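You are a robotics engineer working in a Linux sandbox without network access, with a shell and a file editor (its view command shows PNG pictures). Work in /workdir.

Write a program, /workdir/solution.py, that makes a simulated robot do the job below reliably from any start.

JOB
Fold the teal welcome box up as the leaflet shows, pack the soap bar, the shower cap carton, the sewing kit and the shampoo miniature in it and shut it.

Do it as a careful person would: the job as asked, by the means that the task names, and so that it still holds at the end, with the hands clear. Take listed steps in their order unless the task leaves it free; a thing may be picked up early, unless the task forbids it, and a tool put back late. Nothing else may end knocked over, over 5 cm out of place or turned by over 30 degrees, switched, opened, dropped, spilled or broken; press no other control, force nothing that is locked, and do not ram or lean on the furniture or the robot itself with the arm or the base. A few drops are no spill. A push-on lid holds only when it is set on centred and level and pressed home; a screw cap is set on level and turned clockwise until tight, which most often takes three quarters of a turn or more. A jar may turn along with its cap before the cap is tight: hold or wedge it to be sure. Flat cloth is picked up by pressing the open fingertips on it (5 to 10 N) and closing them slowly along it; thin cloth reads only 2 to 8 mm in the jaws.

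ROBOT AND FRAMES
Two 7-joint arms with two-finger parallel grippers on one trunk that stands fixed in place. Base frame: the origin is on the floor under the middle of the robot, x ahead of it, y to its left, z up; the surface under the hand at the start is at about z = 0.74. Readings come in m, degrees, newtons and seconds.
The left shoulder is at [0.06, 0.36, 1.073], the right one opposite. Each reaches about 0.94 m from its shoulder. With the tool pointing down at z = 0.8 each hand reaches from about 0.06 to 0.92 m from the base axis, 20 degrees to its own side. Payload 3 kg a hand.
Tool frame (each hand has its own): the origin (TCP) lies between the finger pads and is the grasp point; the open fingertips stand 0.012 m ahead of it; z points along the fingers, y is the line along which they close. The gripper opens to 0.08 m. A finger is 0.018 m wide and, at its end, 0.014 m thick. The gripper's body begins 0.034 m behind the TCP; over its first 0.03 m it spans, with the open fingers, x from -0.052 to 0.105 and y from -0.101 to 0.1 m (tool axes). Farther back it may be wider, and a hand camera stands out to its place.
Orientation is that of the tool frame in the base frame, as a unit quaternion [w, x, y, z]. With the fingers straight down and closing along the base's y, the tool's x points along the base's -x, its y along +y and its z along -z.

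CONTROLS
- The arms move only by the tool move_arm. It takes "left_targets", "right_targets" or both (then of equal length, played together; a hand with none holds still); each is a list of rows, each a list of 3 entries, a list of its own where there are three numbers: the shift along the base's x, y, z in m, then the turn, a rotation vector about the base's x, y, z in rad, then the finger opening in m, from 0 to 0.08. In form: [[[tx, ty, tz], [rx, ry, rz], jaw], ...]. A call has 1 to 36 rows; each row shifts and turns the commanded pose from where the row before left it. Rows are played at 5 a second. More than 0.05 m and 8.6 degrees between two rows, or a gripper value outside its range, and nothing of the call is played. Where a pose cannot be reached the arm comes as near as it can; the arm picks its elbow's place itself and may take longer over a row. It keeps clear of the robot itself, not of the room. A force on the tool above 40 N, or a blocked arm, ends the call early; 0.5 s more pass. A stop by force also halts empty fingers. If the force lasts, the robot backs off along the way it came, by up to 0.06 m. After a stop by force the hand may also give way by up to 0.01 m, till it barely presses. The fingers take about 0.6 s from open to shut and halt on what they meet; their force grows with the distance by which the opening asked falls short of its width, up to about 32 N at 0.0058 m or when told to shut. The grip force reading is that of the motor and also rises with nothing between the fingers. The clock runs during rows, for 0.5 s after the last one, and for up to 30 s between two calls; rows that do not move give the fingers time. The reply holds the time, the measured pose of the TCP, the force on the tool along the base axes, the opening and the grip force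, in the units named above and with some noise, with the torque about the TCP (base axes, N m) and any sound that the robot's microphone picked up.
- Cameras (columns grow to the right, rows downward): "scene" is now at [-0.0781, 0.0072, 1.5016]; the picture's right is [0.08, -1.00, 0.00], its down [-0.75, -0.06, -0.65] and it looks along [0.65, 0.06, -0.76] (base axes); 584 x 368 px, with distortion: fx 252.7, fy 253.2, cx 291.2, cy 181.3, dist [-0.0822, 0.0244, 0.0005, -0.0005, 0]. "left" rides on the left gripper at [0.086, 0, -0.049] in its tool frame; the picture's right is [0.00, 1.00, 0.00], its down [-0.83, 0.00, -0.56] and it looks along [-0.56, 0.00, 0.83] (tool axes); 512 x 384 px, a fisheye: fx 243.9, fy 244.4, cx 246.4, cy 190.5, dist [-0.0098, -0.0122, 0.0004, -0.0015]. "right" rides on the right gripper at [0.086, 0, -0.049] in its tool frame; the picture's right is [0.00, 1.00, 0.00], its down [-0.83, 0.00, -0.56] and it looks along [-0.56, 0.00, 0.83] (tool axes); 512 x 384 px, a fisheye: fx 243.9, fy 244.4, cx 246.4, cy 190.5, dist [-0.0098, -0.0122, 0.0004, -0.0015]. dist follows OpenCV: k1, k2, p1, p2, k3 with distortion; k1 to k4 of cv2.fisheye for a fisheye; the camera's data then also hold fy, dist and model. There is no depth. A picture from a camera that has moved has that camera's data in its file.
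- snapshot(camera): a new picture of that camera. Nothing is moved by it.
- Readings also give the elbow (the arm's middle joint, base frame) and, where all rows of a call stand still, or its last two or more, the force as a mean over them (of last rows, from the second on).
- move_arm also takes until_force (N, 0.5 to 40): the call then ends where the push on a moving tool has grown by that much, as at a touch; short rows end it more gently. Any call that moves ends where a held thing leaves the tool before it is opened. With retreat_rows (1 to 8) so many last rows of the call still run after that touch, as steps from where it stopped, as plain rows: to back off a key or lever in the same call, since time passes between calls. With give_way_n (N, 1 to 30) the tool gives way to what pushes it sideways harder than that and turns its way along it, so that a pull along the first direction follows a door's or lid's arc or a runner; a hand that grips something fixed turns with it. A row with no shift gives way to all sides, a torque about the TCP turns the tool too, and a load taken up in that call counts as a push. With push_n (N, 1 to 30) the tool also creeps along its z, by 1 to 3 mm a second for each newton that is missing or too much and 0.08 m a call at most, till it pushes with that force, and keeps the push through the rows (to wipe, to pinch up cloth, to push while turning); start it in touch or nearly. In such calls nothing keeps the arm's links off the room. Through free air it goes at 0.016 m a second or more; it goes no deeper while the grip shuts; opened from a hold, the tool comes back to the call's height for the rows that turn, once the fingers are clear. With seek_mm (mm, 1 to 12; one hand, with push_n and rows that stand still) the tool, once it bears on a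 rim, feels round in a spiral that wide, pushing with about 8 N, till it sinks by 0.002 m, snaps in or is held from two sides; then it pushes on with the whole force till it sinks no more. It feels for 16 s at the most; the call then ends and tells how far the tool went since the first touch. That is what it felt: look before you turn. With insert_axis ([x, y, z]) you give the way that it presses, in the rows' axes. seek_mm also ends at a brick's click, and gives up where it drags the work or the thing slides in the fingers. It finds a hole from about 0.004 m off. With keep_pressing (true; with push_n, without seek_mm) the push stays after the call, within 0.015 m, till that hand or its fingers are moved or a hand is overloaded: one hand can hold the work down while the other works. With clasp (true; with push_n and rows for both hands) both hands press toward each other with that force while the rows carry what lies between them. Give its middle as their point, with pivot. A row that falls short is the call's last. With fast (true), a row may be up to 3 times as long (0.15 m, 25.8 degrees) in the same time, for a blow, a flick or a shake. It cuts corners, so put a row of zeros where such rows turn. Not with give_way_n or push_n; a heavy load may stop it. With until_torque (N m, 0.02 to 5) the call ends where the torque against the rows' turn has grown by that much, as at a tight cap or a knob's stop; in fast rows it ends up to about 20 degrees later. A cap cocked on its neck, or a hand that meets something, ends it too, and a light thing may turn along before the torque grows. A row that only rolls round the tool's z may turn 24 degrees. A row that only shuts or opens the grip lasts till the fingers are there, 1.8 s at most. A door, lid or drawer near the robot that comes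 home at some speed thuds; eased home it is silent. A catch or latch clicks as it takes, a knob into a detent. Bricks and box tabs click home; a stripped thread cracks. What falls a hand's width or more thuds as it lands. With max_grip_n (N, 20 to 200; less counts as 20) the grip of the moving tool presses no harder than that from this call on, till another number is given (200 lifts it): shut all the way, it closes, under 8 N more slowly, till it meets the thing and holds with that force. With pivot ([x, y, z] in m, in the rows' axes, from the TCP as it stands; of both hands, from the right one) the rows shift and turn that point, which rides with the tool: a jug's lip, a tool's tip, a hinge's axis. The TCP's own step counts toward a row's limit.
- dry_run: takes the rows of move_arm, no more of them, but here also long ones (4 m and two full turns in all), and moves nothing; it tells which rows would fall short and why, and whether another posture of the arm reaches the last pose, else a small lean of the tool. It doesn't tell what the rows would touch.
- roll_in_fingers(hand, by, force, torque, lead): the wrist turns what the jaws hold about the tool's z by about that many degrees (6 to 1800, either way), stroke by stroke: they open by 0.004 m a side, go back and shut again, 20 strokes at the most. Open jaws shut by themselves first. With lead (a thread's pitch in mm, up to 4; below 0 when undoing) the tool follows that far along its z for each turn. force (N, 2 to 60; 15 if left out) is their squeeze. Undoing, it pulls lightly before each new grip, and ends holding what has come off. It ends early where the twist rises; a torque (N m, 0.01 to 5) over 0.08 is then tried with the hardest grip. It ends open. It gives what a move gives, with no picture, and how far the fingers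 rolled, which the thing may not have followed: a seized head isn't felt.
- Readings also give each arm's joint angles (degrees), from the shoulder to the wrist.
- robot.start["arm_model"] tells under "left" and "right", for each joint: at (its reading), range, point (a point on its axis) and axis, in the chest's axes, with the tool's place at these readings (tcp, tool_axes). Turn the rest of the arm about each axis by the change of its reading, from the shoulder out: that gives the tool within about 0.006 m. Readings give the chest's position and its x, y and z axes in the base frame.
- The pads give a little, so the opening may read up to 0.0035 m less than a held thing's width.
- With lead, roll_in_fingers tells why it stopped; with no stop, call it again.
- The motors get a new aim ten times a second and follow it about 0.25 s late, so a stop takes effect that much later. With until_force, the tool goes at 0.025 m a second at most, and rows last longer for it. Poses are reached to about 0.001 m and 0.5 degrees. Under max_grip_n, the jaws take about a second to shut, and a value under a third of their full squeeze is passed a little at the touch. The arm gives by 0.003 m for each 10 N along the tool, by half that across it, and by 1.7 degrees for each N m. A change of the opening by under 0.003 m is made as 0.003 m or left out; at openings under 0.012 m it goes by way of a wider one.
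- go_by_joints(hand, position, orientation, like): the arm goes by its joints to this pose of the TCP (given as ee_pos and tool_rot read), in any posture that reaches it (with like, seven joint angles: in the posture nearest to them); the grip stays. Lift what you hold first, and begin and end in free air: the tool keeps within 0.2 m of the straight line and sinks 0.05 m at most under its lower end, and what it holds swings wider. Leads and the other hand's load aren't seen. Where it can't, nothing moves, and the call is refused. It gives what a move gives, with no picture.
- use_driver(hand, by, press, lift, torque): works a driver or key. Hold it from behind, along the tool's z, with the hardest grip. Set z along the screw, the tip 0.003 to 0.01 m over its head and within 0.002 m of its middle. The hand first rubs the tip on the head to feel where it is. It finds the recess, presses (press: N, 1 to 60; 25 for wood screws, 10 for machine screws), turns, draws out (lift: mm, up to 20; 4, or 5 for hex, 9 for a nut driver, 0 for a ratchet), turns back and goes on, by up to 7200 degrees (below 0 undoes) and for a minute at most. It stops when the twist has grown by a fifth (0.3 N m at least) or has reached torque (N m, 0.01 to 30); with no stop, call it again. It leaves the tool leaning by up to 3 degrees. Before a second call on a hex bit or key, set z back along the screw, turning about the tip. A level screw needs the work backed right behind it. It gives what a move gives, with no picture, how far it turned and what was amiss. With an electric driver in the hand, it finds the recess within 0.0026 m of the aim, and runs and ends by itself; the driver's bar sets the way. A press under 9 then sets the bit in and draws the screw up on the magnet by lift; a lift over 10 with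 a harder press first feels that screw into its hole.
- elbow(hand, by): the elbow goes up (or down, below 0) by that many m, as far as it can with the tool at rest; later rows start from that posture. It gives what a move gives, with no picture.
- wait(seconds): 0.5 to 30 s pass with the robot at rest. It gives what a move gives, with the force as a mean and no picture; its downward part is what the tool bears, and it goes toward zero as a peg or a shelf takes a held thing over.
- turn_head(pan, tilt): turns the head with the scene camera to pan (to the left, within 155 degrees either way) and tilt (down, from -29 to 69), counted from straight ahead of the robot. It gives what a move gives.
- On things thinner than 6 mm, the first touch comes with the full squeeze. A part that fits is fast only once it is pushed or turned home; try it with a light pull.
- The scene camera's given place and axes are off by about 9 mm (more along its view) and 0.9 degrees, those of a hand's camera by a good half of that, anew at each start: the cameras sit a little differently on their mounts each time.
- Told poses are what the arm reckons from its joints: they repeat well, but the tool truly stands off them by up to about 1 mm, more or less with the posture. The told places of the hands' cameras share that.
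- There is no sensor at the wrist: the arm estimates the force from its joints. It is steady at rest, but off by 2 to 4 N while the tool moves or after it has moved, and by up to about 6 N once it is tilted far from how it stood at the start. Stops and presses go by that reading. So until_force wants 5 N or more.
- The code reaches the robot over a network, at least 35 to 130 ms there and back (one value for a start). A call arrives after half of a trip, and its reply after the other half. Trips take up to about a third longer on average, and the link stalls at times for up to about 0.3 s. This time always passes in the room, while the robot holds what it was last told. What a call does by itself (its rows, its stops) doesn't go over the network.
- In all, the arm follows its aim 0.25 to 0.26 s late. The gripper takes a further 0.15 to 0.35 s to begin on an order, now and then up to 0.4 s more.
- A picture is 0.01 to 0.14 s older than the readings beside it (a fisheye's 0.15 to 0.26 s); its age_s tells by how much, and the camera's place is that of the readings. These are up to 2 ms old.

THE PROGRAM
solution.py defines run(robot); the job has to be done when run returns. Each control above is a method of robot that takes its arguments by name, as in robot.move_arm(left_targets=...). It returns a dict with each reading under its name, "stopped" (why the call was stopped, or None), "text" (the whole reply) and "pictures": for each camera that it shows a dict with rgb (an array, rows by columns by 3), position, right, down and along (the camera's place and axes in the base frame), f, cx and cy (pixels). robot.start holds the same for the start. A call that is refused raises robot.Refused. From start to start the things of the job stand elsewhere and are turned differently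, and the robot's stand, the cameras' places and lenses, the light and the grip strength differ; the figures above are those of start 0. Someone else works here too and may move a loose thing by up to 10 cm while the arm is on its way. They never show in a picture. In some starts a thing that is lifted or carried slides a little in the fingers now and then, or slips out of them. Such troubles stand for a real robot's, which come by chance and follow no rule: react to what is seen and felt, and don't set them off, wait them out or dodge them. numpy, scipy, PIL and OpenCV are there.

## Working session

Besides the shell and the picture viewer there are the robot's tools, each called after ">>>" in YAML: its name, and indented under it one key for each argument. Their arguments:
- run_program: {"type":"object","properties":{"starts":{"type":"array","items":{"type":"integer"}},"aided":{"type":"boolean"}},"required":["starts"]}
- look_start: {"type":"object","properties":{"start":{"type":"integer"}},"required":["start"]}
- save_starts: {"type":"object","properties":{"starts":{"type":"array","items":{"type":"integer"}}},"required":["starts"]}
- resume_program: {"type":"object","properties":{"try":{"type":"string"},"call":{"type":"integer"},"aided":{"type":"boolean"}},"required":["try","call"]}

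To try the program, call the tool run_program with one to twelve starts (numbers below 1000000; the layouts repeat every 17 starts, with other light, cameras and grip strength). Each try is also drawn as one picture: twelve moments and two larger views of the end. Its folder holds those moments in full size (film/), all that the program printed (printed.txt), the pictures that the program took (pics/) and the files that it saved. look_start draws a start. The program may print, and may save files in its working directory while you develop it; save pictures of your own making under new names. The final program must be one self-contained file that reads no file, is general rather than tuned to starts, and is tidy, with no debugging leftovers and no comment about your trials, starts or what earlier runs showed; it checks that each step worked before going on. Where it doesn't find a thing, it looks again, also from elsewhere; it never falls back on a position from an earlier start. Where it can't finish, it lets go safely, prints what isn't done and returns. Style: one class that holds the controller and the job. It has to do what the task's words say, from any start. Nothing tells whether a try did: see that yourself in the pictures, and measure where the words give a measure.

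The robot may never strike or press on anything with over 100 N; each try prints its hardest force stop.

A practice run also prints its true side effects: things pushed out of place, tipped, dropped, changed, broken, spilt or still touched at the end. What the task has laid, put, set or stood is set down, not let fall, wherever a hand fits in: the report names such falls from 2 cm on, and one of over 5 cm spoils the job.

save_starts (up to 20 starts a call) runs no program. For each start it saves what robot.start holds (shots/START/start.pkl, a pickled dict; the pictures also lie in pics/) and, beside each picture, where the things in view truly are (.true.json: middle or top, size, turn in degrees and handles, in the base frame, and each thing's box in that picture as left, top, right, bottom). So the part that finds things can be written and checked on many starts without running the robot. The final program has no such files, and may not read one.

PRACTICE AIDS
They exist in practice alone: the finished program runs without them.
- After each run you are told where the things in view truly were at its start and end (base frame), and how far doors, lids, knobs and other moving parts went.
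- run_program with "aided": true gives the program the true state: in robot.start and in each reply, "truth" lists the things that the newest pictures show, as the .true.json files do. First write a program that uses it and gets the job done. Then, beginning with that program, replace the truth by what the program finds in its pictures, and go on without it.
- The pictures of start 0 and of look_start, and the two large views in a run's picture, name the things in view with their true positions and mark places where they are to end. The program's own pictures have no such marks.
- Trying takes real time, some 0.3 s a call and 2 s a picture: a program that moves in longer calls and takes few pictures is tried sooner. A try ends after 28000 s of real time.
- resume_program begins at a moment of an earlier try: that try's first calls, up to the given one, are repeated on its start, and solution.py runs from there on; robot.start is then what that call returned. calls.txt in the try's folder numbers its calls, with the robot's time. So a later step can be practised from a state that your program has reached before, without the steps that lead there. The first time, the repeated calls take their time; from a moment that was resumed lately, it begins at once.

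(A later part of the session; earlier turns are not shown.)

```bash
cd /workdir; sed -n 420,800p solution.py
```

```text
                miss = peak @ offsets / peak.sum(1)
                strength = np.clip(contrast[np.arange(len(best)), best] - 0.35, 0, 0.6) / 0.6
                weight = strength / (1 + (3 * miss / span) ** 2) / 2.5
                moved = np.array([project(mounted(pic, y[-6:]), np.einsum('nij,nj->ni', R[owner], spots) + t[owner])
                                  for y, (R, t) in zip(nudged, frames)])
                J = np.einsum('kni,ni->nk', moved[1:] - moved[0], across / np.linalg.norm(across, axis=1, keepdims=True)) / 0.01
                A, b = A + J.T * weight @ J, b + J.T * weight @ miss
                found.append((strength > 0.3) & (abs(miss) < 1.5))
                self.debug(pic, owner, spots, pixels, across, miss, strength)
            x = x + np.linalg.solve(A, b)
        return x[:-6], x[-6:], sum(f.sum() for f in found)

    def debug(self, *a):
        pass

    def misfit(self, x, pic):
        """How many pixels well within the box's silhouette, or next to it, have the wrong colour: their shares of the silhouette."""
        mask = filled(pic['teal'].shape, self.silhouette(x, pic))
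        depth = ndimage.distance_transform_edt(mask) - ndimage.distance_transform_edt(1 - mask)
        inner, outer = (depth > 2) & (depth < 10) & (pic['valid'] > 0), (depth < -2) & (depth > -10) & (pic['valid'] > 0)
        return [(pic['teal'][ring] * sign > 0).sum() / (ring.sum() + 1) for ring, sign in ((inner, -1), (outer, 1))]

    def search(self, pics):
        """The pose of the box that suits the pictures best, wherever it lies on the table."""
        teal = sum(sample(pic['teal'], project(pic, np.dstack([GRID, np.full(MAP_CELLS, self.table)]))) for pic in pics) > 0
        labels, _ = ndimage.label(ndimage.binary_opening(teal, iterations=4))
        sizes = np.bincount(labels.ravel())[1:] * CELL ** 2
        starts = [np.r_[GRID[labels == k + 1].mean(0) - 30 * ray(yaw + 90), yaw, list(self.angle.values())]
                  for k in np.flatnonzero(sizes > 12000) for yaw in range(0, 360, 30)]
        if not starts:
            return None
        steps = np.eye(len(starts[0]))[:3] * [[12], [12], [8]]
        return max((climb(lambda x: self.overlap(x, pics), x, steps, 3) for x in starts), key=lambda found: found[1])[0][:3]

    def fit(self, h, pics, pose, names=()):
        """Finds the box near the pose, with the named panels at any angle; tells whether the pictures bear that out."""
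        if pose is None:
            return False
        x = np.r_[pose, list(self.angle.values())]
        seen = [mounted(pic, self.mount.get(h, np.zeros(6))) for pic in pics]
        for _ in range(2):
            x = climb(lambda x: self.overlap(x, seen), x, np.eye(len(x))[:3] * [[8], [8], [4]])[0]
            for group, angles in scans(names):
                trials = np.tile(x, (len(angles), 1))
                trials[:, [3 + NAMES.index(name) for name in group]] = angles
                x = max(trials, key=lambda x: self.likeness(x, seen))
        spread = [20, 20, 10] + [0.01 if name == 'base' else 15 if name in names else 2.5 if abs(a) > 3 else 0.3 for name, a in self.angle.items()]
        x, mount, found = self.adjust(h, x, pics, spread)
        misfit = np.mean([self.misfit(x, mounted(pic, mount)) for pic in pics], 0)
        self.found = found, misfit
        if found < 30 * len(pics) or misfit[0] > 0.5 or misfit[1] > 0.3:
            return False
        self.box, self.angle = x[:3], dict(zip(NAMES, x[3:]))
        self.mount.setdefault(h, mount)
        return True

    def picture(self, camera):
        return self.develop(camera, self.robot.snapshot(camera=camera)['pictures'][camera])

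    def develop(self, camera, pic):
        """Adds the camera's frame, the colours as logarithms of red and blue over green with white at zero, and how teal each pixel is."""
        rgb = np.float32(pic['rgb'])
        colour = np.log((rgb[..., ::2] + 8) / (rgb[..., 1:2] + 8))
        card = (colour[..., 0] < -0.3) & (abs(colour[..., 1]) < 0.2) & (rgb[..., 1] > 70)
        if card.sum() > self.white.get(camera, (0, 300))[1]:
            self.white[camera] = np.median(colour[card], 0) - np.float32(TEAL), card.sum()
        colour -= self.white.get(camera, (0, 0))[0]
        valid = np.float32(ndimage.minimum_filter(ndimage.maximum_filter(rgb.max(2), 5), 15, mode='constant') > 16)
        return dict(pic, origin=np.array(pic['position']) * 1000, axes=np.transpose([pic['right'], pic['down'], pic['along']]),
                    colour=colour, valid=valid, teal=np.clip((-colour[..., 0] - 0.12) / 0.3, -1, 1))

    def view(self, h, xy, bearing, away, height=160):
        """A picture of xy, with the camera at about this bearing and distance from it, or as nearly so as there is room."""
        choices = itertools.product((0, 25, -25, 50, -50, 180, 155, -155, 130, -130), (0, 22, -22, 44, -44), (0, -60, 60, 120))
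        for turn, twist, more in sorted(choices, key=lambda c: 50 * abs(sin(c[0])) + abs(c[0]) / 9 + 0.6 * abs(c[1]) + 0.35 * abs(c[2])):
            spot = xy + (away + more) * ray(bearing + turn) - 86 * ray(bearing + turn + twist)
            pose = np.r_[spot, self.table + height], rot('z', bearing + turn + twist) @ FLIP, 80
            if (np.linalg.norm(spot - self.pos(OTHER[h])[:2]) > 250 and self.clearance('tall', spot) > 125 and self.clearance('edge', spot) > -90
                    and self.room(h, [pose]) > 8):
                with contextlib.suppress(RuntimeError):
                    self.hover(h, pose)
                    return self.picture(h)
        raise RuntimeError('the %s camera could not be brought over the work' % h)

    def locate(self, h, *names):
        """Measures the box's pose and the named panels' angles, from across their crease and from along it. A camera's first look
        has more views, which tell how it sits on its mount."""
        for turn in (0, 45, -45):
            creases = [PANELS[name][1:3] for name in names or ['back wall']]
            xy, bearing = self.world(*np.mean([crease for crease, _ in creases], 0), 0)[:2], self.box[2] + creases[0][1] + turn
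            views = [(0, 170, 160), (90, 110, 160)] if h in self.mount else [(0, 170, 160), (120, 110, 230), (240, 130, 170)]
            pics = [self.view(h, xy, bearing + more, away, height + 60 * ('lid' in names)) for more, away, height in views]
            if self.fit(h, pics, self.box, names) or self.fit(h, pics, self.search(pics), names):
                return
        raise RuntimeError('the box was not recognised')

    def spot(self, h, pic, name, near):
        """A thing's place, its turn and the height of its underside, or None if the picture does not show it near that point."""
        length, width, own, _ = ITEMS[name]
        pic = mounted(pic, self.mount[h])
        colour = cv2.blur(pic['colour'], (3, 3))
        nearest = np.min([np.linalg.norm(colour - other, axis=2) for other in (TEAL, WOOD, TRAY, *(item[2] for item in ITEMS.values()))], 0)
        mask = (np.linalg.norm(colour - own, axis=2) <= np.minimum(nearest, 0.22)) & (pic['rgb'].max(2) > 45)
        labels = ndimage.label(ndimage.binary_opening(mask, np.ones((3, 3))), np.ones((3, 3)))[0]
        cells = project(pic, np.dstack([GRID, np.full(MAP_CELLS, self.table + ITEM_HEIGHT)]))
        corners = np.array([(x, y) for x in (-0.5, 0, 0.5) for y in (-0.5, 0, 0.5)]) * [length, width]

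        def match(x):
            points = [np.c_[placed(corners, x[:3]), np.full(len(corners), self.table + x[3] + z)] for z in (0, ITEM_HEIGHT)]
            outline = cv2.convexHull(np.float32(project(pic, np.vstack(points))))
            shared = cv2.intersectConvexConvex(outline, hull)[0]
            return shared / (cv2.contourArea(outline) + cv2.contourArea(hull) - shared) * (-3 < x[3] < 45)

        found, best = None, 0.62
        for k in 1 + np.flatnonzero(np.bincount(labels.ravel())[1:] > 60):
            hull = cv2.convexHull(np.float32(np.argwhere(labels == k)[:, ::-1]))
            blob = filled(mask.shape, [hull])
            inside = sample(blob, cells) > 0
            if not (0.5 < inside.sum() * CELL ** 2 / (length * width) < 4 and np.linalg.norm(GRID[inside].mean(0) - near) < 200
                    and self.maps['edge'][inside].min() > -25 and self.maps['tall'][inside].mean() > 0):
                continue
            rim = ndimage.binary_dilation(blob, iterations=5) & ~ndimage.binary_dilation(blob, iterations=2)
            if np.percentile(np.linalg.norm(colour[rim] - np.median(colour[labels == k], 0), axis=1), 30) < 0.07:
                continue
            x = max((np.r_[GRID[inside].mean(0), yaw, 3.5] for yaw in range(0, 180, 15)), key=match)
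            sight = pic['origin'] - [*x[:2], self.table + 12]
            steps = np.r_[np.diag([4, 4, 8, 0])[:3], [np.r_[6 * sight[:2] / sight[2], 0, 6]]]
            x, share = climb(match, x, steps, 5)
            if x[3] < 12:
                x, share = climb(match, x + steps[3] * (3.5 - x[3]) / 6, steps[:3] / 2)
            if share > best:
                found, best = x, share
        self.found = best
        return found

    def seek(self, name):
        """Looks for a thing where it was last, then on the tray, in the box and all over the table."""
        tray = GRID.reshape(-1, 2)[np.argmin(np.where(self.maps['tall'] > 0, self.maps['things'], 0))]
        table = GRID[10::40, 20::40][self.maps['edge'][10::40, 20::40] > 0]
        last = self.seen.get(name, tray)
        for k, xy in enumerate([last, last, tray, tray, self.box[:2], *sorted(table, key=lambda xy: np.linalg.norm(xy - last))]):
            h = 'left' if xy[1] > -270 else 'right'
            boxed = np.linalg.norm(xy - self.box[:2]) < 100
            self.park(OTHER[h])
            with contextlib.suppress(RuntimeError):
                pic = self.view(h, xy, 180 + SIGN[h] * 70 * (k % 2), 60 if boxed else 120, 160 - 25 * (k % 2))
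                item = self.spot(h, pic, name, xy)
                if boxed and not self.fit(h, [pic], self.box):
                    self.locate(h)
                if item is not None:
                    self.seen[name] = item[:2]
                    return item
        raise RuntimeError('the %s was not found' % name)

    def chart(self, pic, pose):
        """Maps the distances to the table's edge, to whatever lies on it and to what stands at its rim; pic shows the blank at pose."""
        pixels = project(pic, np.dstack([GRID + pose[:2] - self.box[:2], np.full(MAP_CELLS, self.table)]))
        warmth, light = sample(pic['colour'], pixels) @ [1, -1], sample(pic['rgb'], pixels).sum(2)
        gap = CELL * ndimage.distance_transform_edt(1 - filled(MAP_CELLS, [(placed(mirrored(HALF_BLANK), self.box) - MAP_CORNER)[:, ::-1] / CELL]))
        near = (gap > 15) & (gap < 60)
        wood = ndimage.binary_opening((warmth > 0.62 * np.median(warmth[near])) & (light > 0.5 * np.median(light[near])), iterations=3)
        labels = ndimage.label(wood | (gap < 12))[0]
        wood &= labels == labels[gap == 0][0]
        table = filled(MAP_CELLS, [cv2.convexHull(np.int32(np.argwhere(wood)[:, ::-1]))])
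        things = ndimage.binary_opening((table > 0) & ~wood & (gap > 12), iterations=5)
        labels = ndimage.label(things)[0]
        rim = ndimage.binary_dilation(table == 0, iterations=3, border_value=1) & (GRID[..., 0] > pose[0])
        for name, free in (('edge', ndimage.binary_erosion(table, iterations=4)), ('things', ~things),
                           ('tall', ~(things & np.isin(labels, labels[rim])))):
            self.maps[name] = CELL * (ndimage.distance_transform_edt(free) - ndimage.distance_transform_edt(~free))

    def clearance(self, name, points):
        cells = np.clip(np.int32((points - MAP_CORNER) / CELL + 0.5), 0, np.subtract(MAP_CELLS, 1))
        return self.maps[name][cells[..., 0], cells[..., 1]]

    def crowding(self, name, points, poses, margin):
        """How far the worst of the box-frame points falls short of the margin in a map, for each of the box poses."""
        return np.maximum(0, margin - self.clearance(name, placed(points, poses)).min(-1))

    # ---- handling card

    def hold(self, h, xy, az, lean=30, jaw=70, force=26, z=3):
        """Presses the card on the table with the fingertips' outer edges."""
        self.travel(h, self.at((*xy, z + 9), az, lean, 0, -8.7, jaw))
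        self.play({h: [self.at((*xy, z - 4), az, lean, 0, -8.7)]}, step=2)
        for _ in range(6):
            miss = self.force(h) - [0, 0, force]
            if np.linalg.norm(miss) < 4:
                break
            self.shift(h, np.clip(miss * [0.25, 0.25, 0.33], -5, 5), step=2)

    def release(self, h, height=80):
        self.play({h: [(self.pos(h) + [0, 0, 2], None, None)]}, step=6)
        self.shift(h, [0, 0, height])

    def fold_panel(self, h, hinge, az, length, start, angle, push):
        """One finger pins the card behind the crease while the other's pad takes the panel from start to angle."""
        out = np.r_[ray(az), 0]
        flat = not start
        crease = heel = min(64, (76 if flat else 89 if start < 40 else 82) - length * cos(start))
        overlap = 1.7 if flat else min(length * sin(start) - 2, 11)
        jaw = heel + length - FINGER if flat else 80
        level, bias = 0, np.array([0., 0, -7])
        self.trace = []

        def brush(r, z):
            return self.at(np.r_[hinge, z + FINGER * sin(4)] + out * r, az, 4, spin, -jaw / 2, jaw)

        def pose(lean, width, load=1.):
            p, R, _ = self.at(np.r_[hinge, 3 + level] - out * heel, az, lean, spin, width / 2 + FINGER)
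            return p + load * bias, R, jaw

        def edge(a, slack=0.):
            """The lean and the opening that hold the panel at a."""
            r, z = crease + length * cos(a) + 1.5 * sin(a), length * sin(a) - (0 if flat else 1.5 + 1.5 * cos(a))
            lean = np.degrees(np.arctan2(z, r) - np.arcsin(overlap / np.hypot(r, z)))
            way = max(a, 90 + lean)
            r, z = r - overlap * cos(way), z - overlap * sin(way)
            return -np.degrees(np.arctan2(z, r)), min(np.hypot(r, z) - FINGER + slack, 80)

        def free(a, slack=0., load=1.):
            lean, width = edge(a, slack)
            return pose(lean, width, load)[:2] + (width,)

        def move(track, gain=0.2):
            self.follow(h, track, step=2, turn=1.5, max_grip_n=20)
            miss = self.force(h) - rot('z', self.box[2]) @ (push * out + [0, 0, 21 if flat else 18])
            bias[:] += np.clip(gain * miss * [0.6, 0.6, 1], -3, 3)

        def dwell(lean, width, load=1.):
            return [pose(lean + d, width, load) for d in (0.1, -0.1, 0.1, 0)]

        rooms = {}
        for spin in (90, -90):
            rooms[spin] = self.room(h, [pose(edge(a)[0], edge(a)[1]) for a in (start, min(angle, 110))]) - cos(self.box[2] + az + spin)
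        spin = max(rooms, key=rooms.get)
        if flat:
            self.travel(h, brush(length + 7, 4), pose(*edge(angle)))
            self.play({h: [brush(length + 7, -2.5)]}, step=2)
            level = self.pos(h)[2] - brush(0, 0)[0][2]
            self.play({h: [brush(length + 7, level + 1), brush(length + 1, level + 0.7), brush(length - 3, level + 0.7)]}, step=2)
            if push < 5:
                self.box[:2] = self.world(*(-3 * out))[:2]
            lean = 1.8
            move([pose(2.5, jaw, 0), pose(lean, jaw)], 0.35)
        else:
            lean = edge(start)[0]
            self.travel(h, pose(lean, jaw, -1), pose(*edge(min(angle, 110))))
            move([pose(lean, jaw)], 0.35)
        if start < 40:
            for _ in range(6):
                move([pose(lean, self.width(h) - 1)], 0.35)
                jaw -= 3.01
                move(dwell(lean, self.width(h) - 1))
                if self.squeeze(h) > (6 if flat else 2):
                    break
            crease += self.width(h) - edge(start)[1] - (0 if flat else 1)
            top = min(angle, 40)
            angles = start + (top - start) * np.linspace(0, 1, round((top - start) / 4.4) + 1) ** 0.8
            for a0, a in zip(angles, angles[1:]):
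                track = []
                if self.squeeze(h) - 2.5 * (edge(a0)[1] - edge(a)[1]) < (5 if flat else 1):
                    jaw -= 3.01
                    track = dwell(*edge(a0))[:3]
                move(track + [pose(*edge(a))])
                self.trace.append('%.0f' % self.squeeze(h))
                if flat and self.squeeze(h) < 1.5:
                    raise RuntimeError('the edge slipped off the pad')
        if flat:
            self.wait(6)
            lean, jaw = edge(angle)[0], self.width(h)
            track = []
            for load in (0.8, 0.5):
                jaw = min(jaw + 3.01, 80)
                track += dwell(lean, jaw, load)
            self.play({h: track + [pose(lean, jaw, -0.5)]}, step=3)
        else:
            for part in np.array_split(np.linspace(max(start, 40), angle, 5 + int(angle - max(start, 40)) // 3)[1:], 4):
                move([free(a) for a in part])
            self.wait(10)
            rest = 0.55 * angle
            back = [free(a) for a in np.linspace(angle, rest, 12)[1:]]
            self.play({h: back + [free(rest, 4, 0.9), free(rest, 8, 0.7), free(rest, 8, 0.5), free(rest, 8, 0)]}, step=5)

    def set_panel(self, h, name, goal, hinge, az, length, push=8):
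        """Works a panel until it stands at the goal by itself; a crease keeps about 0.6 of the angle that it was held at."""
        for tries_left in range(8, -1, -1):
            start = self.angle[name] if length * sin(self.angle[name]) > 3.8 else 0
            if start >= goal - 5:
                return
            if not tries_left:
                raise RuntimeError('the %s does not stay up' % name)
            angle = 38 if not start else min(goal / 0.585 + 22 * (name == 'wall top'), 98 if start < 25 and length > 40 else 176)
            try:
                self.fold_panel(h, np.array(hinge), az, length, start, angle, push)
            except RuntimeError as trouble:
                print('The %s: %s.' % (name, trouble))
            self.locate(h, name)

    def workplace(self, s=0):
        """The pose nearest to the handiest one that leaves room for the work, and for raising side s if that is given."""
        shifts = np.moveaxis(np.mgrid[-40:81:5, -70:41:5, 0:1], 0, -1).reshape(-1, 3)
        poses = WORKPLACE + shifts
        table = mirrored([(96, 59), (96, -59), (146, 165), (9, 262), (9, -168)]) + [(160 * s, 0)]
        low = mirrored(HALF_BLANK + [(20, -180), (160, -80)])
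        high = mirrored([(193, 133), (193, 197), (240, 73), (240, -73), (101, 300)])
        stretch = np.maximum(0, np.linalg.norm(poses[:, :2] - SHOULDER, axis=1) - 760) * (not s)
        cost = (self.crowding('edge', table, poses, 12 if s else 0) ** 2 + self.crowding('things', low, poses, 12) ** 2
                + self.crowding('tall', high, poses, 15) ** 2 + 4 * stretch ** 2 + (0.01 if s else 0.15) * (shifts ** 2).sum(1))
        return poses[np.argmin(cost)]

    def route(self, s, goal):
        """Box poses from here to the goal that keep clear: a slide, a turn about the blank's middle, and a slide."""
        here, there = placed([(0, 45)], [self.box, goal])[:, 0]
        turn = wrap(goal[2] - self.box[2])
        t = np.linspace(0, 1, 21)
        routes = []
        for way in (turn, turn - np.copysign(360, turn)):
            yaw = self.box[2] + way * np.interp(t, [0.2, 0.8], [0, 1])
            for via in there + np.moveaxis(np.mgrid[-120:121:30, -150:121:30], 0, -1).reshape(-1, 2):
                middle = np.transpose([np.interp(t, [0, 0.2, 0.8, 1], [a, b, b, c]) for a, b, c in zip(here, via, there)])
                routes.append(np.c_[middle - 45 * ray(yaw + 90).T, yaw])
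        routes = np.array(routes)
        hand = [(197 * s, 32), (197 * s, -32), (96 * s, 115), (96 * s, -115)]
        cost = (self.crowding('things', mirrored(HALF_BLANK), routes, 25) ** 2 + self.crowding('tall', hand, routes, 25) ** 2
                + 0.1 * self.crowding('edge', [(0, 45)], routes, 120) ** 2).sum(1)
        return routes[np.argmin(cost + np.linalg.norm(np.diff(routes, axis=1), axis=2).sum(1))]

    def slide(self, s, goal):
        """Takes the box by its upright side s and slides it to the goal, with a new grip where the wrist's turn runs out."""
        h, az = 'right', 90 - 90 * s

        def track(spin):
            poses = [(np.r_[placed([(96.5 * s, 0)], pose)[0], self.table + 25 + TIP], rot('z', pose[2] + az + spin) @ FLIP, None) for pose in route]
            return [(poses[0][0] - [0, 0, 3], poses[0][1], None)] + poses + [(poses[-1][0] - [0, 0, 3], poses[-1][1], None)]

        for tries_left in range(5, -1, -1):
            if np.linalg.norm(goal[:2] - self.box[:2]) < 12 and abs(wrap(goal[2] - self.box[2])) < 5:
                return
            if not tries_left:
                raise RuntimeError('the box could not be brought to a handy place')
            route = self.route(s, goal)
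            while len(route) > 8 and max(self.room(h, track(spin)) for spin in (90, -90)) < 4:
                route = route[:-3]
            poses = max(track(90), track(-90), key=lambda poses: self.room(h, poses))
            self.travel(h, poses[0][:2] + (36,), *poses)
            self.grip(h, 0, max_grip_n=20)
            if 1.2 < self.width(h) < 5 and self.play({h: poses}, step=15, turn=5):
                self.box = route[-1]
            self.grip(h, 36)
            self.locate(h, 'left side' if s < 0 else 'right side')

    def fold_ear(self, h, s, t, angle):
        """Sweeps an ear round its crease with the shut fingers; s and t are the signs of its x and y."""
        def pose(a, z):
            face = np.clip(a + 25, -10, 120)
            az = np.degrees(np.arctan2(t * sin(face), s * cos(face)))
            return self.at((s * (97.5 - 40 * sin(a)), t * (56 + 40 * cos(a)), z), az, np.interp(a, [0, 90], [8, 15]), 0, 0, 0)

        sweep = [pose(a, np.interp(a, [-10, 70, angle], [9, 16, 7])) for a in np.linspace(-65, angle, 26)]
        self.travel(h, *sweep[::5])
        self.follow(h, sweep, step=8)
        self.wait(10)
        self.follow(h, [pose(a, 7) for a in np.linspace(angle, 50, 6)[1:]] + [pose(50, 70)], step=12)

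    def front(self, q, lean, inward, jaw):
        """A pose at the front wall's middle, jaws across it; q is the distance out from its crease and the height."""
        return self.at((0, -59.2 - q[0], q[1]), -90, lean, self.front_spin, inward, jaw)

    def face(self, wall, bend, s, top=None):
        """The point of the inner wall's outer face at s from its crease, for the front wall's angle and the bend beyond it."""
        top = max(bend / 2, bend - 14) if top is None else top
        return [0, 1.5] + 41 * ray(wall) + 6.9 * ray(wall + top) + s * ray(wall + bend) + 1.5 * ray(wall + bend - 90)

    def break_front(self):
        """With the base held down, a leaning pad lifts the kinked front by its edge, so that the lowest crease gives."""
        wall, bend = self.angle['front wall'], self.angle['wall top'] + self.angle['inner wall']
        overlap = min(45.8 * sin(bend) - 3, 18)

        def lift(more_wall, more_bend, lean, spent, gap):
            a, b = wall + more_wall, bend + more_bend
```

```bash
cd /workdir; sed -n 800,1190p solution.py
```

```text
            a, b = wall + more_wall, bend + more_bend
            return self.front(self.face(a, b, 38.9, bend + more_bend / 2) - (overlap - spent) * ray(max(90 - lean, a + b)) + [gap, 0], lean, -20, 40)

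        rise = [lift(*row) for row in ((0, 0, 10, 0, 8), (0, 0, 10, 0, -2), (7, 9, 18, 1, -2), (14, 18, 25, 2, -1.5), (25, 18, 25, 2, -1),
                                       (40, 18, 25, 0, 0), (58, 18, 25, -4, 0))]
        self.hold('right', (0, 35), 90, jaw=40)
        self.travel('left', *rise[::3])
        for k, pose in enumerate(rise[1:]):
            self.follow('left', [pose], step=4)
            self.log('lift %d' % k, 'left')
        self.wait(6)
        self.follow('left', [lift(40, 14, 25, 0, 0), lift(25, 8, 25, 0, 12)], step=6)
        self.release('right')
        self.park('right')

    def raise_front(self):
        """Pushes the front up with the back of a finger, then lays the inner wall over with the fingertips."""
        h = 'left'
        wall, bend = self.angle['front wall'], self.angle['wall top'] + self.angle['inner wall']

        def behind(wall, bend, lean, gap=0):
            return self.front(self.face(wall, bend, 38.9) - 8 * ray(max(90, wall + bend)) + [gap, 0], lean, 20.5, 13)

        rise = [behind(wall, bend, 15, 12), behind(wall + 10, bend + 12, 15), behind(max(wall + 10, 70), bend + 20, 18), behind(88, 50, 20),
                behind(92, 55, 22)]
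        self.hover(h, *rise[::2], self.front((-4, 6), -12, 0, 0))
        self.hold('right', (0, 88), 90)
        self.follow(h, rise[:1], step=20)
        self.follow(h, rise, step=5)
        self.log('up', h)
        self.follow(h, [self.front(self.face(91, bend, 33, top) - [0, down], 89 - bend, 20.5, 13)
                        for top, bend, down in ((42, 68, 1), (50, 78, 3), (58, 88, 5))], step=3)
        self.log('flat', h)
        for row in ((86, 21, 2, 0, 14), (92, 23, 10, 0, 14), (105, 25, 10, 1, 7), (120, 28, 8, 1, 4)):
            self.straddle(*row)
        self.release('right')
        self.park('right')

    def straddle(self, bend, s, lean, down, clear):
        """One finger bears on the inner wall at s from its crease while the other stays clear outside the front wall."""
        q = self.face(91, bend, s, 90)
        jaw = (clear - q[0]) / cos(lean)
        self.pinch(q - [0, down], lean, jaw / 2, jaw)
        self.log('pinch %d' % bend, 'left')

    def pinch(self, q, lean, inward, jaw):
        """A step of the fingers at the front, with time for the jaws to follow."""
        track = [self.front(q, lean + d, inward, jaw) for d in (0.1, -0.1, 0.1, 0)]
        if not any(self.play({'left': track}, step=3, max_grip_n=20) for _ in range(6)):
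            raise RuntimeError('the fingers were stopped at the front wall')

    def lock_front(self):
        """Pinches the inner wall shut at its foot, then pushes it down; tells whether both tabs clicked into their slots."""
        h = 'left'
        self.straddle(135, 31, 4, 1, 3)
        self.straddle(142, 36, 0, 1, 3)
        self.angle.update({'front wall': 89.5, 'wall top': 75, 'inner wall': 104})
        self.angle.update({name: 90 for name in NAMES if name.endswith(('side', 'front ear'))})
        self.clicks = 0
        self.pinch((-31, 4.5), 0, 17, 34)
        self.log('low', h)
        for jaw in (30, 26, 22, 18, 14, 10, 0):
            self.pinch((1.5 - max(jaw, 10), 5.5), 0, max(jaw, 10) / 2, jaw)
        self.log('shut', h)
        if self.width(h) < 13:
            for z, jaw in ((5.5, 13), (5.5, 16), (12, 16), (12, 0)):
                self.pinch((-3.4, z), 0, 0, jaw)
            for z, lean in ((6, 0), (5, -4), (4, -8), (3, -12), (2, -15)):
                if self.clicks < 2:
                    self.pinch((-3.4, z), lean, 0, 0)
                    self.log('push %d' % z, h)
        self.play({h: [self.front((-3.4, 11), 0, 0, 0)]}, step=3)
        self.grip(h, 45)
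        return self.clicks >= 2

    def carry(self, name, item):
        """Takes a thing by its width and sets it down in the box, short of its place, where the fingers fit."""
        _, width, _, (x, y, az) = ITEMS[name]

        def grasp(z, jaw=None):
            return np.r_[item[:2], self.table + item[3] + z + TIP], rot('z', item[2] + flip) @ FLIP, jaw

        def inside(z):
            return self.at((*([x, y] - 19 * ray(az)), z), az, 0, spin)

        options = {}
        for h, flip, spin in itertools.product(HANDS, (0, 180), (90, -90)):
            turn = abs(wrap(self.box[2] + az + spin - item[2] - flip))
            options[h, flip, spin] = self.room(h, [grasp(6), inside(10)]) - turn / 30 + 15 * (h == 'left')
        h, flip, spin = max(options, key=options.get)
        self.park(OTHER[h])
        self.hover(h, grasp(50, width + 22), grasp(6), inside(10))
        for _ in range(4):
            self.follow(h, [grasp(50)])
            before, item = item, self.spot(h, self.picture(h), name, item[:2])
            if item is None:
                raise RuntimeError('it is not where it was')
            item[2] = before[2] + wrap(2 * (item[2] - before[2])) / 2
            if np.linalg.norm(item[:2] - before[:2]) < 6 and abs(item[2] - before[2]) < 15:
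                break
        self.seen[name] = item[:2]
        self.follow(h, [grasp(50), grasp(24)])
        self.follow(h, [grasp(5.5)], step=3, until_force=10)
        self.grip(h, 0, max_grip_n=20)
        self.log('grasp', h)
        end, R, _ = inside(58)
        way = end[:2] - item[:2]
        near = item[:2] + way * max(0, 1 - 170 / np.linalg.norm(way))
        level = self.table + TIP + max(38, item[3] + 17)
        try:
            for pose in (np.r_[item[:2], level], None, None), (np.r_[near, level], R, None), (np.r_[near, end[2]], R, None), (end, R, None):
                for tries_left in range(3, -1, -1):
                    if abs(self.width(h) - width) > 5 or not tries_left:
                        raise RuntimeError('it was missed or lost, or the hand was stopped')
                    if self.play({h: [pose]}, step=20):
                        break
        finally:
            self.seen[name] = self.pos(h)[:2]
            self.set_down(h)

    def set_down(self, h):
        """Lowers what the hand holds until it rests, lets go and lifts clear."""
        if self.width(h) > 8:
            for z, step in ((24, 5), (14, 2), (7.5, 1.5)):
                self.shift(h, [0, 0, min(0, self.table + TIP + z - self.p[h][2])], step=step, until_force=7)
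            self.log('down', h)
            self.grip(h, min(self.width(h) + 8, 80))
        self.shift(h, [0, 0, 50], max_grip_n=200)

    def push(self, name, back, aside):
        """Pushes a thing on to its place with the shut fingers; it lies back from that place and aside of it."""
        _, width, _, (x, y, az) = ITEMS[name]

        def track(spin):
            return [self.at((*([x, y] - (width / 2 + gap) * ray(az) - aside * ray(az + 90)), z), az, 0, spin, 0, 0)
                    for gap, z in ((back + 22, 30), (back + 22, 9), (13, 9), (19, 9), (19, 70))]

        h, spin = max(itertools.product(HANDS, (90, -90)), key=lambda way: min(self.room(way[0], track(way[1])), 12) + (way[0] == 'left'))
        poses = track(spin)
        self.park(OTHER[h])
        self.travel(h, *poses)
        self.follow(h, poses[1:2], step=4, until_force=10)
        self.follow(h, poses[2:], step=5)
        self.seen[name] = self.world(x, y, 0)[:2]

    def lid(self, t, r, above=0.):
        """The point at r along the lid and above its outer face, as y and z, when it has swung by t in all."""
        bend = max(min(t / 2, 10), t - 90)
        return [59.1, 1.5] + 40.9 * ray(t - bend) + r * ray(t) + above * ray(t - 90)

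    def swing_lid(self):
        """The left hand holds the front while the right raises the lid by its flap and pushes it over. With the right's rear finger as a
        stop behind the box, the left tucks the flap in; its spring then keeps the lid shut."""
        h = 'right'

        def clamp(t, flap, jaw=None):
            return self.at((0, *(self.lid(t, 108.4) + 12 * ray(t + flap))), 90, 90 - t - flap, spin, 0, jaw)

        def push(t):
            if t < 72:
                return self.at((0, *(self.lid(t, 109.9, 1.5) - 20 * ray(72))), 90, 37, spin, 40, 52)
            if t < 143:
                return self.at((0, *self.lid(t, np.interp(t, [72, 100, 143], [90, 85, 56]), 1.5)), 90, 37, spin, 40, 52)
            return self.at((0, *self.lid(t, 42, 1.5)), 90, 37, spin, 26, 52)

        def pivot(lean):
            return self.at((0, 61.6, 27), 90, lean, spin, -26, 52)

        def tuck(y, z):
            return self.at((0, y, z), -90, 45, 0, 8.7, 50)

        def path():
            return [clamp(0, 75, 40), clamp(65, 62), push(30), push(90), push(160), pivot(22)]

        rooms = {}
        for spin in (90, -90):
            rooms[spin] = self.room(h, path())
        spin = max(rooms, key=rooms.get)
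        low, R, _ = push(30)
        low = low + rot('z', self.box[2]) @ [0, 25, 0]
        self.park(h)
        self.hold('left', (0, -56), -90, lean=45, jaw=50, force=20, z=45)
        if self.angle['back wall'] + self.angle['lid'] < 28:
            self.travel(h, *path())
            self.grip(h, 0, max_grip_n=20)
            self.log('clamp', h)
            if not 1.2 < self.width(h) < 6:
                raise RuntimeError('the lid flap was missed')
            self.follow(h, [clamp(t, 75 - t / 5) for t in range(5, 66, 5)])
            self.wait(8)
            self.follow(h, [clamp(t, 62) for t in range(60, 29, -5)])
            self.grip(h, 52)
            self.shift(h, self.ori(h) @ [0, 0, -35])
        else:
            self.hover(h, (low, R, 52), *path()[2:])
        self.follow(h, [(low + [0, 0, 80], R, None), (low, R, None)])
        self.follow(h, [push(t) for t in (*range(30, 143, 4), 145, 148)])
        self.log('over')
        self.release('left', 0)
        self.follow('left', [tuck(-90, 75), tuck(-90, 100)])
        self.follow(h, [push(t) for t in (152, 156, 158)])
        self.follow('left', [tuck(-74, 95), tuck(-59, 79)], step=10)
        self.follow('left', [tuck(-56.5, 76), tuck(-48.5, 69.5), tuck(-42.7, 67.6), tuck(-38.5, 67.6)], step=2)
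        self.log('tucked')
        self.play({h: [pivot(lean) for lean in (35, 33, 31, 29)], 'left': [tuck(-39, 64.6), tuck(-39.5, 62.6)]})
        self.log('down')
        self.follow('left', [tuck(-50, 62.6)], step=2)
        self.follow('left', [tuck(-110, 115)])
        self.follow(h, [pivot(lean) for lean in (27, 25, 23)])
        self.log('lid', h)
        self.shift(h, rot('z', self.box[2]) @ [0, 5, 16], step=2)
        self.park(h)

    def let_go(self):
        """Opens the jaws a little where they hold something, then takes both hands up and away."""
        for h in HANDS:
            if self.squeeze(h) > 3 and self.width(h) > 1:
                self.grip(h, min(self.width(h) + 14, 80))
            self.release(h)
        for h in HANDS + HANDS:
            with contextlib.suppress(RuntimeError):
                self.park(h)

    # ---- the job

    def survey(self):
        for h in HANDS:
            self.park(h)
        for pan, tilt in ((None, None), (0, 45), (-25, 45), (25, 45)):
            if pan is not None:
                self.last = self.robot.turn_head(pan=pan, tilt=tilt)
            pic = self.picture('scene')
            self.box = pose = self.search([pic])
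            if pose is not None:
                self.chart(pic, pose)
                self.locate('right')
                self.chart(pic, pose)
                return
        raise RuntimeError('the box is not in sight')

    def raise_sides(self):
        def hindrance(h, side):
            s = SIGN[side]
            room = max(self.room(h, [self.at((x * s, 0, 3), 90 - 90 * s, lean, spin, 45) for x, lean in ((72, 4), (40, -8), (40, -33))])
                       for spin in (90, -90))
            return (self.crowding('edge', [(160 * s, 0)], self.box, 15) + self.crowding('things', [(170 * s, 0)], self.box, 20)
                    + self.crowding('tall', [(207 * s, 32), (207 * s, -32), (96 * s, 115), (96 * s, -115)], self.box, 40)
                    + 3 * max(0, 12 - room) + 8 * (h == 'left') - 10 * self.angle[side + ' side'] - s)

        todo = list(SIGN)
        while todo:
            h, side = min(itertools.product(HANDS, todo), key=lambda choice: hindrance(*choice))
            print('choice', h, side, {c: round(hindrance(*c)) for c in itertools.product(HANDS, todo)})
            s = SIGN[side]
            todo.remove(side)
            self.park(OTHER[h])
            if h == 'left':
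                self.locate(h)
            self.set_panel(h, side + ' side', 91, (96.5 * s, 0), 90 - 90 * s, 41.2, push=4)
            self.park('left')
            self.slide(s, self.workplace(-s * len(todo)))
        self.park('right')
        self.locate('left')
        self.park('left')

    def fold_ears(self):
        for h, end, t, angle, y, lean in (('right', 'back', 1, 122, -128, 15), ('left', 'front', -1, 124, 140, 30)):
            names = {'%s %s ear' % (side, end): s for side, s in SIGN.items()}
            for more in (0, 5, 10, None):
                todo = [name for name in names if self.angle[name] < (78 if t > 0 else 82)]
                if not todo:
                    break
                if more is None:
                    raise RuntimeError('the %s does not stay in' % todo[0])
                self.park(h)
                self.hold(OTHER[h], (0, y), -90 * t, lean)
                for name in todo:
                    self.fold_ear(h, names[name], t, angle + more)
                self.release(OTHER[h])
                self.park(OTHER[h])
                self.locate(h, *todo)

    def roll_front(self):
        self.front_spin = min((90, -90), key=lambda spin: cos(self.box[2] - 90 + spin))
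        if self.angle['front wall'] < 15:
            self.park('left')
            self.hold('right', (0, 140), 90)
            self.set_panel('left', 'wall top', 18, (0, -100.2), -90, 45.8)
            self.release('right')
        for tries_left in range(4, -1, -1):
            if self.angle['front wall'] >= 15:
                break
            if not tries_left:
                raise RuntimeError('the front wall does not rise')
            self.hover('left', self.front((110, 130), 6, 0, 40))
            self.break_front()
            self.locate('left', 'front wall', 'wall top')
        if self.angle['inner wall'] < 60:
            self.raise_front()
        else:
            self.travel('left', self.front((-31, 55), 0, 17, 34), self.front((-4, 6), -12, 0, 0))
        if not self.lock_front():
            raise RuntimeError('the tabs did not click')
        self.angle.update({'wall top': 80, 'inner wall': 99})
        self.park('left')

    def raise_lid_rim(self):
        self.locate('right')
        for side, s in SIGN.items():
            self.set_panel('right', side + ' lid wing', 93, (92.5 * s, 165), 90 - 90 * s, 32.2)
        self.set_panel('right', 'lid flap', 55, (0, 208.4), 90, 31.6)
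        self.park('right')

    def pack(self):
        for name, (_, _, _, (x, y, az)) in ITEMS.items():
            for tries_left in range(7, -1, -1):
                item = self.seek(name)
                lies = self.local(np.r_[item[:2], 0])
                back, aside, _ = rot('z', -az) @ ([x, y, 0] - lies)
                in_line = item[3] < 8 and abs(aside) < 14 and -15 < back < 32 and abs(cos(item[2] - self.box[2] - az)) < 0.45
                if in_line and back < 6 or tries_left < 3 and abs(lies[0]) < 80 and abs(lies[1]) < 42 and item[3] < 23:
                    break
                if not tries_left:
                    raise RuntimeError('the %s is not in the box' % name)
                try:
                    self.push(name, back, aside) if in_line else self.carry(name, item)
                except RuntimeError as trouble:
                    print('The %s: %s.' % (name, trouble))
        self.park('right')
        self.locate('left')

    def shut(self):
        for tries_left in range(3, -1, -1):
            if self.angle['back wall'] + self.angle['lid'] > 160:
                self.angle['lid flap'] = 86
                self.hold('left', (0, -59), -90, lean=0, force=12, z=45)
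                self.log('pressed', 'left')
                self.release('left')
                self.locate('left', 'back wall', 'lid')
                if self.angle['back wall'] + self.angle['lid'] > 174:
                    return self.park('left')
            elif tries_left:
                self.swing_lid()
                self.locate('left', 'back wall', 'lid')
        raise RuntimeError('the lid does not stay shut')

    def run(self):
        """Does the steps in turn. After a trouble it lets go, looks at the panels that were in hand and takes the step up again."""
        steps = [('find the box', self.survey, None),
                 ('raise the sides', self.raise_sides, ['left side', 'right side']),
                 ('turn the ears in', self.fold_ears, []),
                 ('roll the front wall over', self.roll_front, ['front wall', 'wall top']),
                 ("raise the lid's wings and flap", self.raise_lid_rim, []),
                 ('pack the four things', self.pack, []),
                 ('shut the lid', self.shut, ['back wall', 'lid'])]
        for k, (title, step, panels) in enumerate(steps):
            self.log('== ' + title, 'left')
            for attempt in range(4):
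                try:
                    if attempt and panels is not None:
                        self.locate('left', *panels)
                    step()
                    break
                except Exception as trouble:
                    print('Trouble while trying to %s: %s.' % (title, trouble))
                    self.note(trouble)
                    self.let_go()
            else:
                print('Not done: %s.' % ', '.join(title for title, _, _ in steps[k:]))
                return
        print('The box is folded, packed and shut.')

    def note(self, trouble=None):
        pass

    def log(self, *a):
        pass

    def posed(self, *a):
        pass


def run(robot):
    import sys
    sys.path.insert(0, '/workdir')
    import dev
    dev.main(Job, robot)
```

```bash
cd /workdir; for s in 34 46; do echo "#### $s"; sed -n '/== pack/,$p' runs/080_start$s/log.txt | cut -c1-200 | head -70; done
```

```text
#### 34
== pack the four things #696
#699 L29 soap ba  0.97 [490. 291.  42.   4.] local [-119. -455.] err [-0.8  0.3] 0 z0 tilt 0
#704 L30 soap ba  0.96 [515. 273.  42.   4.] local [-136. -430.] err [-0.5  0.2] 2 z0 tilt 0
#706 L31 soap ba  0.95 [515. 273.  41.   4.] local [-137. -430.] err [-0.3 -0.1] 1 z0 tilt 0
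The soap bar: the left hand was stopped.
#712 L32 soap ba  0.94 [516. 273.  40.   4.] local [-138. -429.] err [ 0.7 -1.1] 0 z0 tilt 0
#717 L33 soap ba  0.97 [514. 272.  41.   4.] local [-136. -429.] err [-1.2 -0.2] 1 z0 tilt 0
The soap bar: the left hand was stopped.
#723 L34 soap ba  0.94 [516. 272.  40.   4.] local [-137. -429.] err [ 0.3 -1. ] -0 z0 tilt 0
#728 L35 soap ba  0.96 [514. 272.  42.   4.] local [-136. -429.] err [-1.4 -0.6] 2 z0 tilt 0
The soap bar: the left hand was stopped.
#734 L36 soap ba  0.94 [516. 272.  40.   4.] local [-137. -429.] err [-0.6 -0.2] -0 z0 tilt 0
#739 L37 soap ba  0.96 [515. 272.  42.   4.] local [-136. -429.] err [-1.5  0.3] 2 z0 tilt 0
The soap bar: the left hand was stopped.
#745 L38 soap ba  0.93 [516. 273.  40.   4.] local [-138. -430.] err [ 0.  -0.2] 0 z0 tilt 0
#750 L39 soap ba  0.96 [514. 272.  41.   4.] local [-136. -429.] err [-2.1  0.2] 1 z0 tilt 0
The soap bar: the left hand was stopped.
#756 L40 soap ba  0.94 [516. 272.  40.   4.] local [-138. -429.] err [-0.4 -0.7] 0 z0 tilt 0
#761 L41 soap ba  0.97 [514. 271.  42.   4.] local [-136. -429.] err [-2.5 -0.2] 2 z0 tilt 0
The soap bar: the left hand was stopped.
#767 L42 soap ba  0.94 [516. 272.  40.   4.] local [-137. -429.] err [-0.6 -0.2] 0 z0 tilt 0
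#772 L43 soap ba  0.97 [514. 272.  41.   4.] local [-136. -429.] err [-1.9  0.2] 1 z0 tilt 0
The soap bar: the left hand was stopped.
#778 L44 soap ba  0.94 [516. 272.  40.   4.] local [-138. -429.] err [-0.4 -0.6] -0 z0 tilt 0
Trouble while trying to pack the four things: the soap bar is not in the box.
    RuntimeError('the soap bar is not in the box') [('pack', 1123)]
#792 L45 l 2 ok 593 7/0 529,-179,200 [ 2.1 -1.   0.5] WT=56/82  
#795 L46 soap ba  0.94 [516. 272.  40.   4.] local [-142. -429.] err [-0.5 -0.5] -0 z0 tilt 0
#800 L47 soap ba  0.95 [515. 272.  42.   4.] local [-141. -429.] err [-1.1 -0.1] 2 z0 tilt 0
The soap bar: the left hand was stopped.
#806 L48 soap ba  0.91 [516. 273.  40.   4.] local [-142. -429.] err [-0.3 -0.2] -1 z0 tilt 0
#811 L49 soap ba  0.96 [515. 272.  41.   4.] local [-140. -429.] err [-1.6  0.3] 0 z0 tilt 0
The soap bar: the left hand was stopped.
#817 L50 soap ba  0.94 [516. 272.  40.   4.] local [-142. -429.] err [-0.3 -0.7] -0 z0 tilt 0
#822 L51 soap ba  0.96 [514. 272.  41.   4.] local [-140. -429.] err [-2.   0.2] 0 z0 tilt 0
The soap bar: the left hand was stopped.
#828 L52 soap ba  0.94 [516. 272.  40.   4.] local [-142. -429.] err [-0.6 -0.4] -1 z0 tilt 0
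#833 L53 soap ba  0.96 [514. 272.  42.   4.] local [-140. -430.] err [-1.6  0.6] 0 z0 tilt 0
The soap bar: the left hand was stopped.
#839 L54 soap ba  0.94 [516. 272.  40.   4.] local [-142. -429.] err [-0.5 -0.6] -1 z0 tilt 0
#844 L55 soap ba  0.96 [515. 272.  42.   4.] local [-140. -429.] err [-1.9 -0.2] 0 z0 tilt 0
The soap bar: the left hand was stopped.
#850 L56 soap ba  0.94 [516. 272.  40.   4.] local [-141. -429.] err [-0.7 -0.5] -2 z0 tilt 0
#855 L57 soap ba  0.95 [515. 272.  41.   4.] local [-141. -429.] err [-1. -0.] 0 z0 tilt 0
The soap bar: the left hand was stopped.
#861 L58 soap ba  0.94 [517. 272.  42.   4.] local [-142. -429.] err [ 0.  -0.9] 0 z0 tilt 0
#866 L59 soap ba  0.96 [514. 272.  42.   4.] local [-140. -429.] err [-1.9  0.5] 0 z0 tilt 0
The soap bar: the left hand was stopped.
#872 L60 soap ba  0.94 [516. 272.  40.   4.] local [-142. -429.] err [-0.3 -0.6] -2 z0 tilt 0
Trouble while trying to pack the four things: the soap bar is not in the box.
    RuntimeError('the soap bar is not in the box') [('pack', 1123)]
#886 L61 l 2 ok 588 6/0 527,-179,200 [ 0.3 -1.1  0.5] WT=52/82  
#889 L62 soap ba  0.94 [516. 272.  40.   4.] local [-143. -428.] err [-0.3 -0.9] -2 z0 tilt 0
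#894 L63 soap ba  0.96 [515. 272.  42.   4.] local [-142. -428.] err [-2.1 -0.1] 0 z0 tilt 0
The soap bar: the left hand was stopped.
#900 L64 soap ba  0.94 [516. 272.  40.   4.] local [-143. -428.] err [-0.5 -0.5] -1 z0 tilt 0
#905 L65 soap ba  0.96 [515. 272.  42.   4.] local [-142. -429.] err [-1.6  0.1] 0 z0 tilt 0
The soap bar: the left hand was stopped.
#911 L66 soap ba  0.94 [516. 272.  40.   4.] local [-143. -429.] err [-0.4 -0.5] -1 z0 tilt 0
#916 L67 soap ba  0.96 [515. 273.  41.   4.] local [-143. -429.] err [-0.6  0.6] 0 z0 tilt 0
The soap bar: the left hand was stopped.
#922 L68 soap ba  0.94 [516. 272.  40.   4.] local [-143. -429.] err [-0.4 -0.5] -1 z0 tilt 0
#927 L69 soap ba  0.96 [514. 272.  42.   4.] local [-141. -429.] err [-2.1  0.2] 0 z0 tilt 0
The soap bar: the left hand was stopped.
#933 L70 soap ba  0.94 [516. 272.  40.   4.] local [-143. -429.] err [-0.4 -0.4] -2 z0 tilt 0
#938 L71 soap ba  0.96 [515. 272.  42.   4.] local [-142. -429.] err [-1.7  0.1] 0 z0 tilt 0
The soap bar: the left hand was stopped.
#944 L72 soap ba  0.94 [516. 272.  40.   4.] local [-144. -428.] err [-0.3 -0.8] -0 z0 tilt 0
#949 L73 soap ba  0.95 [515. 272.  42.   4.] local [-142. -429.] err [-1.2 -0.1] 0 z0 tilt 0
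The soap bar: the left hand was stopped.
#### 46
== pack the four things #740
#743 L31 soap ba  0.92 [653. 206.  88.   4.] local [-228. -321.] err [-0.4  1.6] 2 z0 tilt 0
#748 L32 soap ba  0.98 [651. 203.  86.   4.] local [-225. -318.] err [19.8 24.4] -2 z0 tilt 0
The soap bar: the left hand was stopped.
#754 L33 soap ba  0.96 [628. 224.  88.   4.] local [-209. -345.] err [-0.3  0.7] 0 z0 tilt 0
#759 L34 soap ba  0.96 [627. 221.  88.   4.] local [-208. -342.] err [2.9 0.4] -0 z0 tilt 0
The soap bar: the left hand was stopped.
#765 L35 soap ba  0.95 [628. 224.  88.   4.] local [-210. -345.] err [-0.5  1.2] 0 z0 tilt 0
#770 L36 soap ba  0.96 [627. 223.  88.   4.] local [-208. -344.] err [1.3 0.1] -0 z0 tilt 0
The soap bar: the left hand was stopped.
#776 L37 soap ba  0.94 [628. 224.  88.   4.] local [-210. -345.] err [-0.5  1.4] 0 z0 tilt 0
#781 L38 soap ba  0.96 [627. 222.  88.   4.] local [-208. -343.] err [ 1.8 -0.1] -0 z0 tilt 0
The soap bar: the left hand was stopped.
#787 L39 soap ba  0.94 [628. 224.  88.   4.] local [-210. -345.] err [-0.5  1.4] -0 z0 tilt 0
#792 L40 soap ba  0.96 [628. 222.  88.   4.] local [-209. -343.] err [1.7 0.6] 0 z0 tilt 0
The soap bar: the left hand was stopped.
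#798 L41 soap ba  0.95 [628. 224.  88.   4.] local [-210. -345.] err [-0.5  0.9] 0 z0 tilt 0
#803 L42 soap ba  0.96 [627. 221.  88.   4.] local [-208. -343.] err [2.6 0.3] 0 z0 tilt 0
The soap bar: the left hand was stopped.
#809 L43 soap ba  0.95 [628. 224.  86.   4.] local [-209. -345.] err [-0.5  0.7] -2 z0 tilt 0
#814 L44 soap ba  0.96 [627. 224.  88.   4.] local [-209. -345.] err [0.2 0.3] -0 z0 tilt 0
The soap bar: the left hand was stopped.
#820 L45 soap ba  0.94 [628. 225.  88.   4.] local [-210. -346.] err [-1.   1.4] 0 z0 tilt 0
Trouble while trying to pack the four things: the soap bar is not in the box.
    RuntimeError('the soap bar is not in the box') [('pack', 1123)]
#834 L46 l 2 ok 551 8/0 532,-168,-162 [ 0.  -0.5  0.1]   
#837 L47 soap ba  0.94 [628. 225.  86.   4.] local [-211. -346.] err [-1.   0.7] -2 z0 tilt 0
#842 L48 soap ba  0.96 [627. 223.  88.   4.] local [-209. -345.] err [ 0.6 -0.3] 0 z0 tilt 0
The soap bar: the left hand was stopped.
#848 L49 soap ba  0.94 [628. 225.  90.   4.] local [-211. -345.] err [-0.8  1.4] 2 z0 tilt 0
#853 L50 soap ba  0.96 [628. 222.  88.   4.] local [-210. -343.] err [2.3 1.1] 0 z0 tilt 0
The soap bar: the left hand was stopped.
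#859 L51 soap ba  0.95 [628. 224.  88.   4.] local [-211. -345.] err [-0.5  1.2] 0 z0 tilt 0
#864 L52 soap ba  0.97 [628. 222.  88.   4.] local [-210. -343.] err [2.2 0.7] -0 z0 tilt 0
The soap bar: the left hand was stopped.
#870 L53 soap ba  0.95 [628. 224.  88.   4.] local [-211. -345.] err [-0.5  1.2] 0 z0 tilt 0
#875 L54 soap ba  0.96 [627. 222.  88.   4.] local [-209. -343.] err [1.8 0.3] -0 z0 tilt 0
The soap bar: the left hand was stopped.
#881 L55 soap ba  0.95 [628. 225.  88.   4.] local [-211. -345.] err [-0.8  1.2] 0 z0 tilt 0
#886 L56 soap ba  0.96 [627. 222.  88.   4.] local [-209. -343.] err [2.3 0.6] -0 z0 tilt 0
The soap bar: the left hand was stopped.
#892 L57 soap ba  0.94 [628. 224.  89.   4.] local [-211. -345.] err [-0.5  1.4] 1 z0 tilt 0
#897 L58 soap ba  0.97 [627. 224.  88.   4.] local [-210. -345.] err [0.5 0.3] -0 z0 tilt 0
The soap bar: the left hand was stopped.
#903 L59 soap ba  0.94 [628. 224.  88.   4.] local [-211. -345.] err [-0.5  0.9] -0 z0 tilt 0
#908 L60 soap ba  0.96 [627. 222.  88.   4.] local [-209. -344.] err [ 1.6 -0.3] -0 z0 tilt 0
The soap bar: the left hand was stopped.
#914 L61 soap ba  0.94 [628. 224.  88.   4.] local [-211. -345.] err [-0.5  1.2] -0 z0 tilt 0
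Trouble while trying to pack the four things: the soap bar is not in the box.
    RuntimeError('the soap bar is not in the box') [('pack', 1123)]
#928 L62 l 2 ok 551 8/0 533,-168,-162 [ 0.8 -0.1  0.1]   
#931 L63 soap ba  0.94 [628. 225.  88.   4.] local [-211. -345.] err [-0.8  1.4] 0 z0 tilt 0
#936 L64 soap ba  0.96 [627. 222.  88.   4.] local [-209. -343.] err [1.8 0.1] -0 z0 tilt 0
The soap bar: the left hand was stopped.
#942 L65 soap ba  0.94 [629. 224.  89.   4.] local [-211. -345.] err [-0.6  1.9] 1 z0 tilt 0
#947 L66 soap ba  0.96 [627. 223.  88.   4.] local [-209. -344.] err [1.3 0.1] -0 z0 tilt 0
The soap bar: the left hand was stopped.
#953 L67 soap ba  0.94 [628. 225.  86.   4.] local [-210. -345.] err [-0.8  0.7] -2 z0 tilt 0
#958 L68 soap ba  0.96 [627. 222.  88.   4.] local [-209. -343.] err [2.1 0.4] -0 z0 tilt 0
The soap bar: the left hand was stopped.
#964 L69 soap ba  0.95 [628. 224.  88.   4.] local [-210. -345.] err [-0.5  1.2] 0 z0 tilt 0
#969 L70 soap ba  0.96 [627. 222.  88.   4.] local [-209. -343.] err [1.8 0.1] 0 z0 tilt 0
The soap bar: the left hand was stopped.
#975 L71 soap ba  0.95 [628. 224.  88.   4.] local [-210. -345.] err [-0.5  1.2] -0 z0 tilt 0
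#980 L72 soap ba  0.96 [627. 223.  88.   4.] local [-209. -344.] err [ 0.8 -0.1] -0 z0 tilt 0
The soap bar: the left hand was stopped.
#986 L73 soap ba  0.94 [628. 224.  87.   4.] local [-210. -345.] err [-0.5  1.2] -1 z0 tilt 0
#991 L74 soap ba  0.96 [627. 222.  88.   4.] local [-209. -343.] err [2.3 0.3] -0 z0 tilt 0
The soap bar: the left hand was stopped.
#997 L75 soap ba  0.95 [628. 225.  88.   4.] local [-211. -345.] err [-0.8  1.4] 0 z0 tilt 0
```

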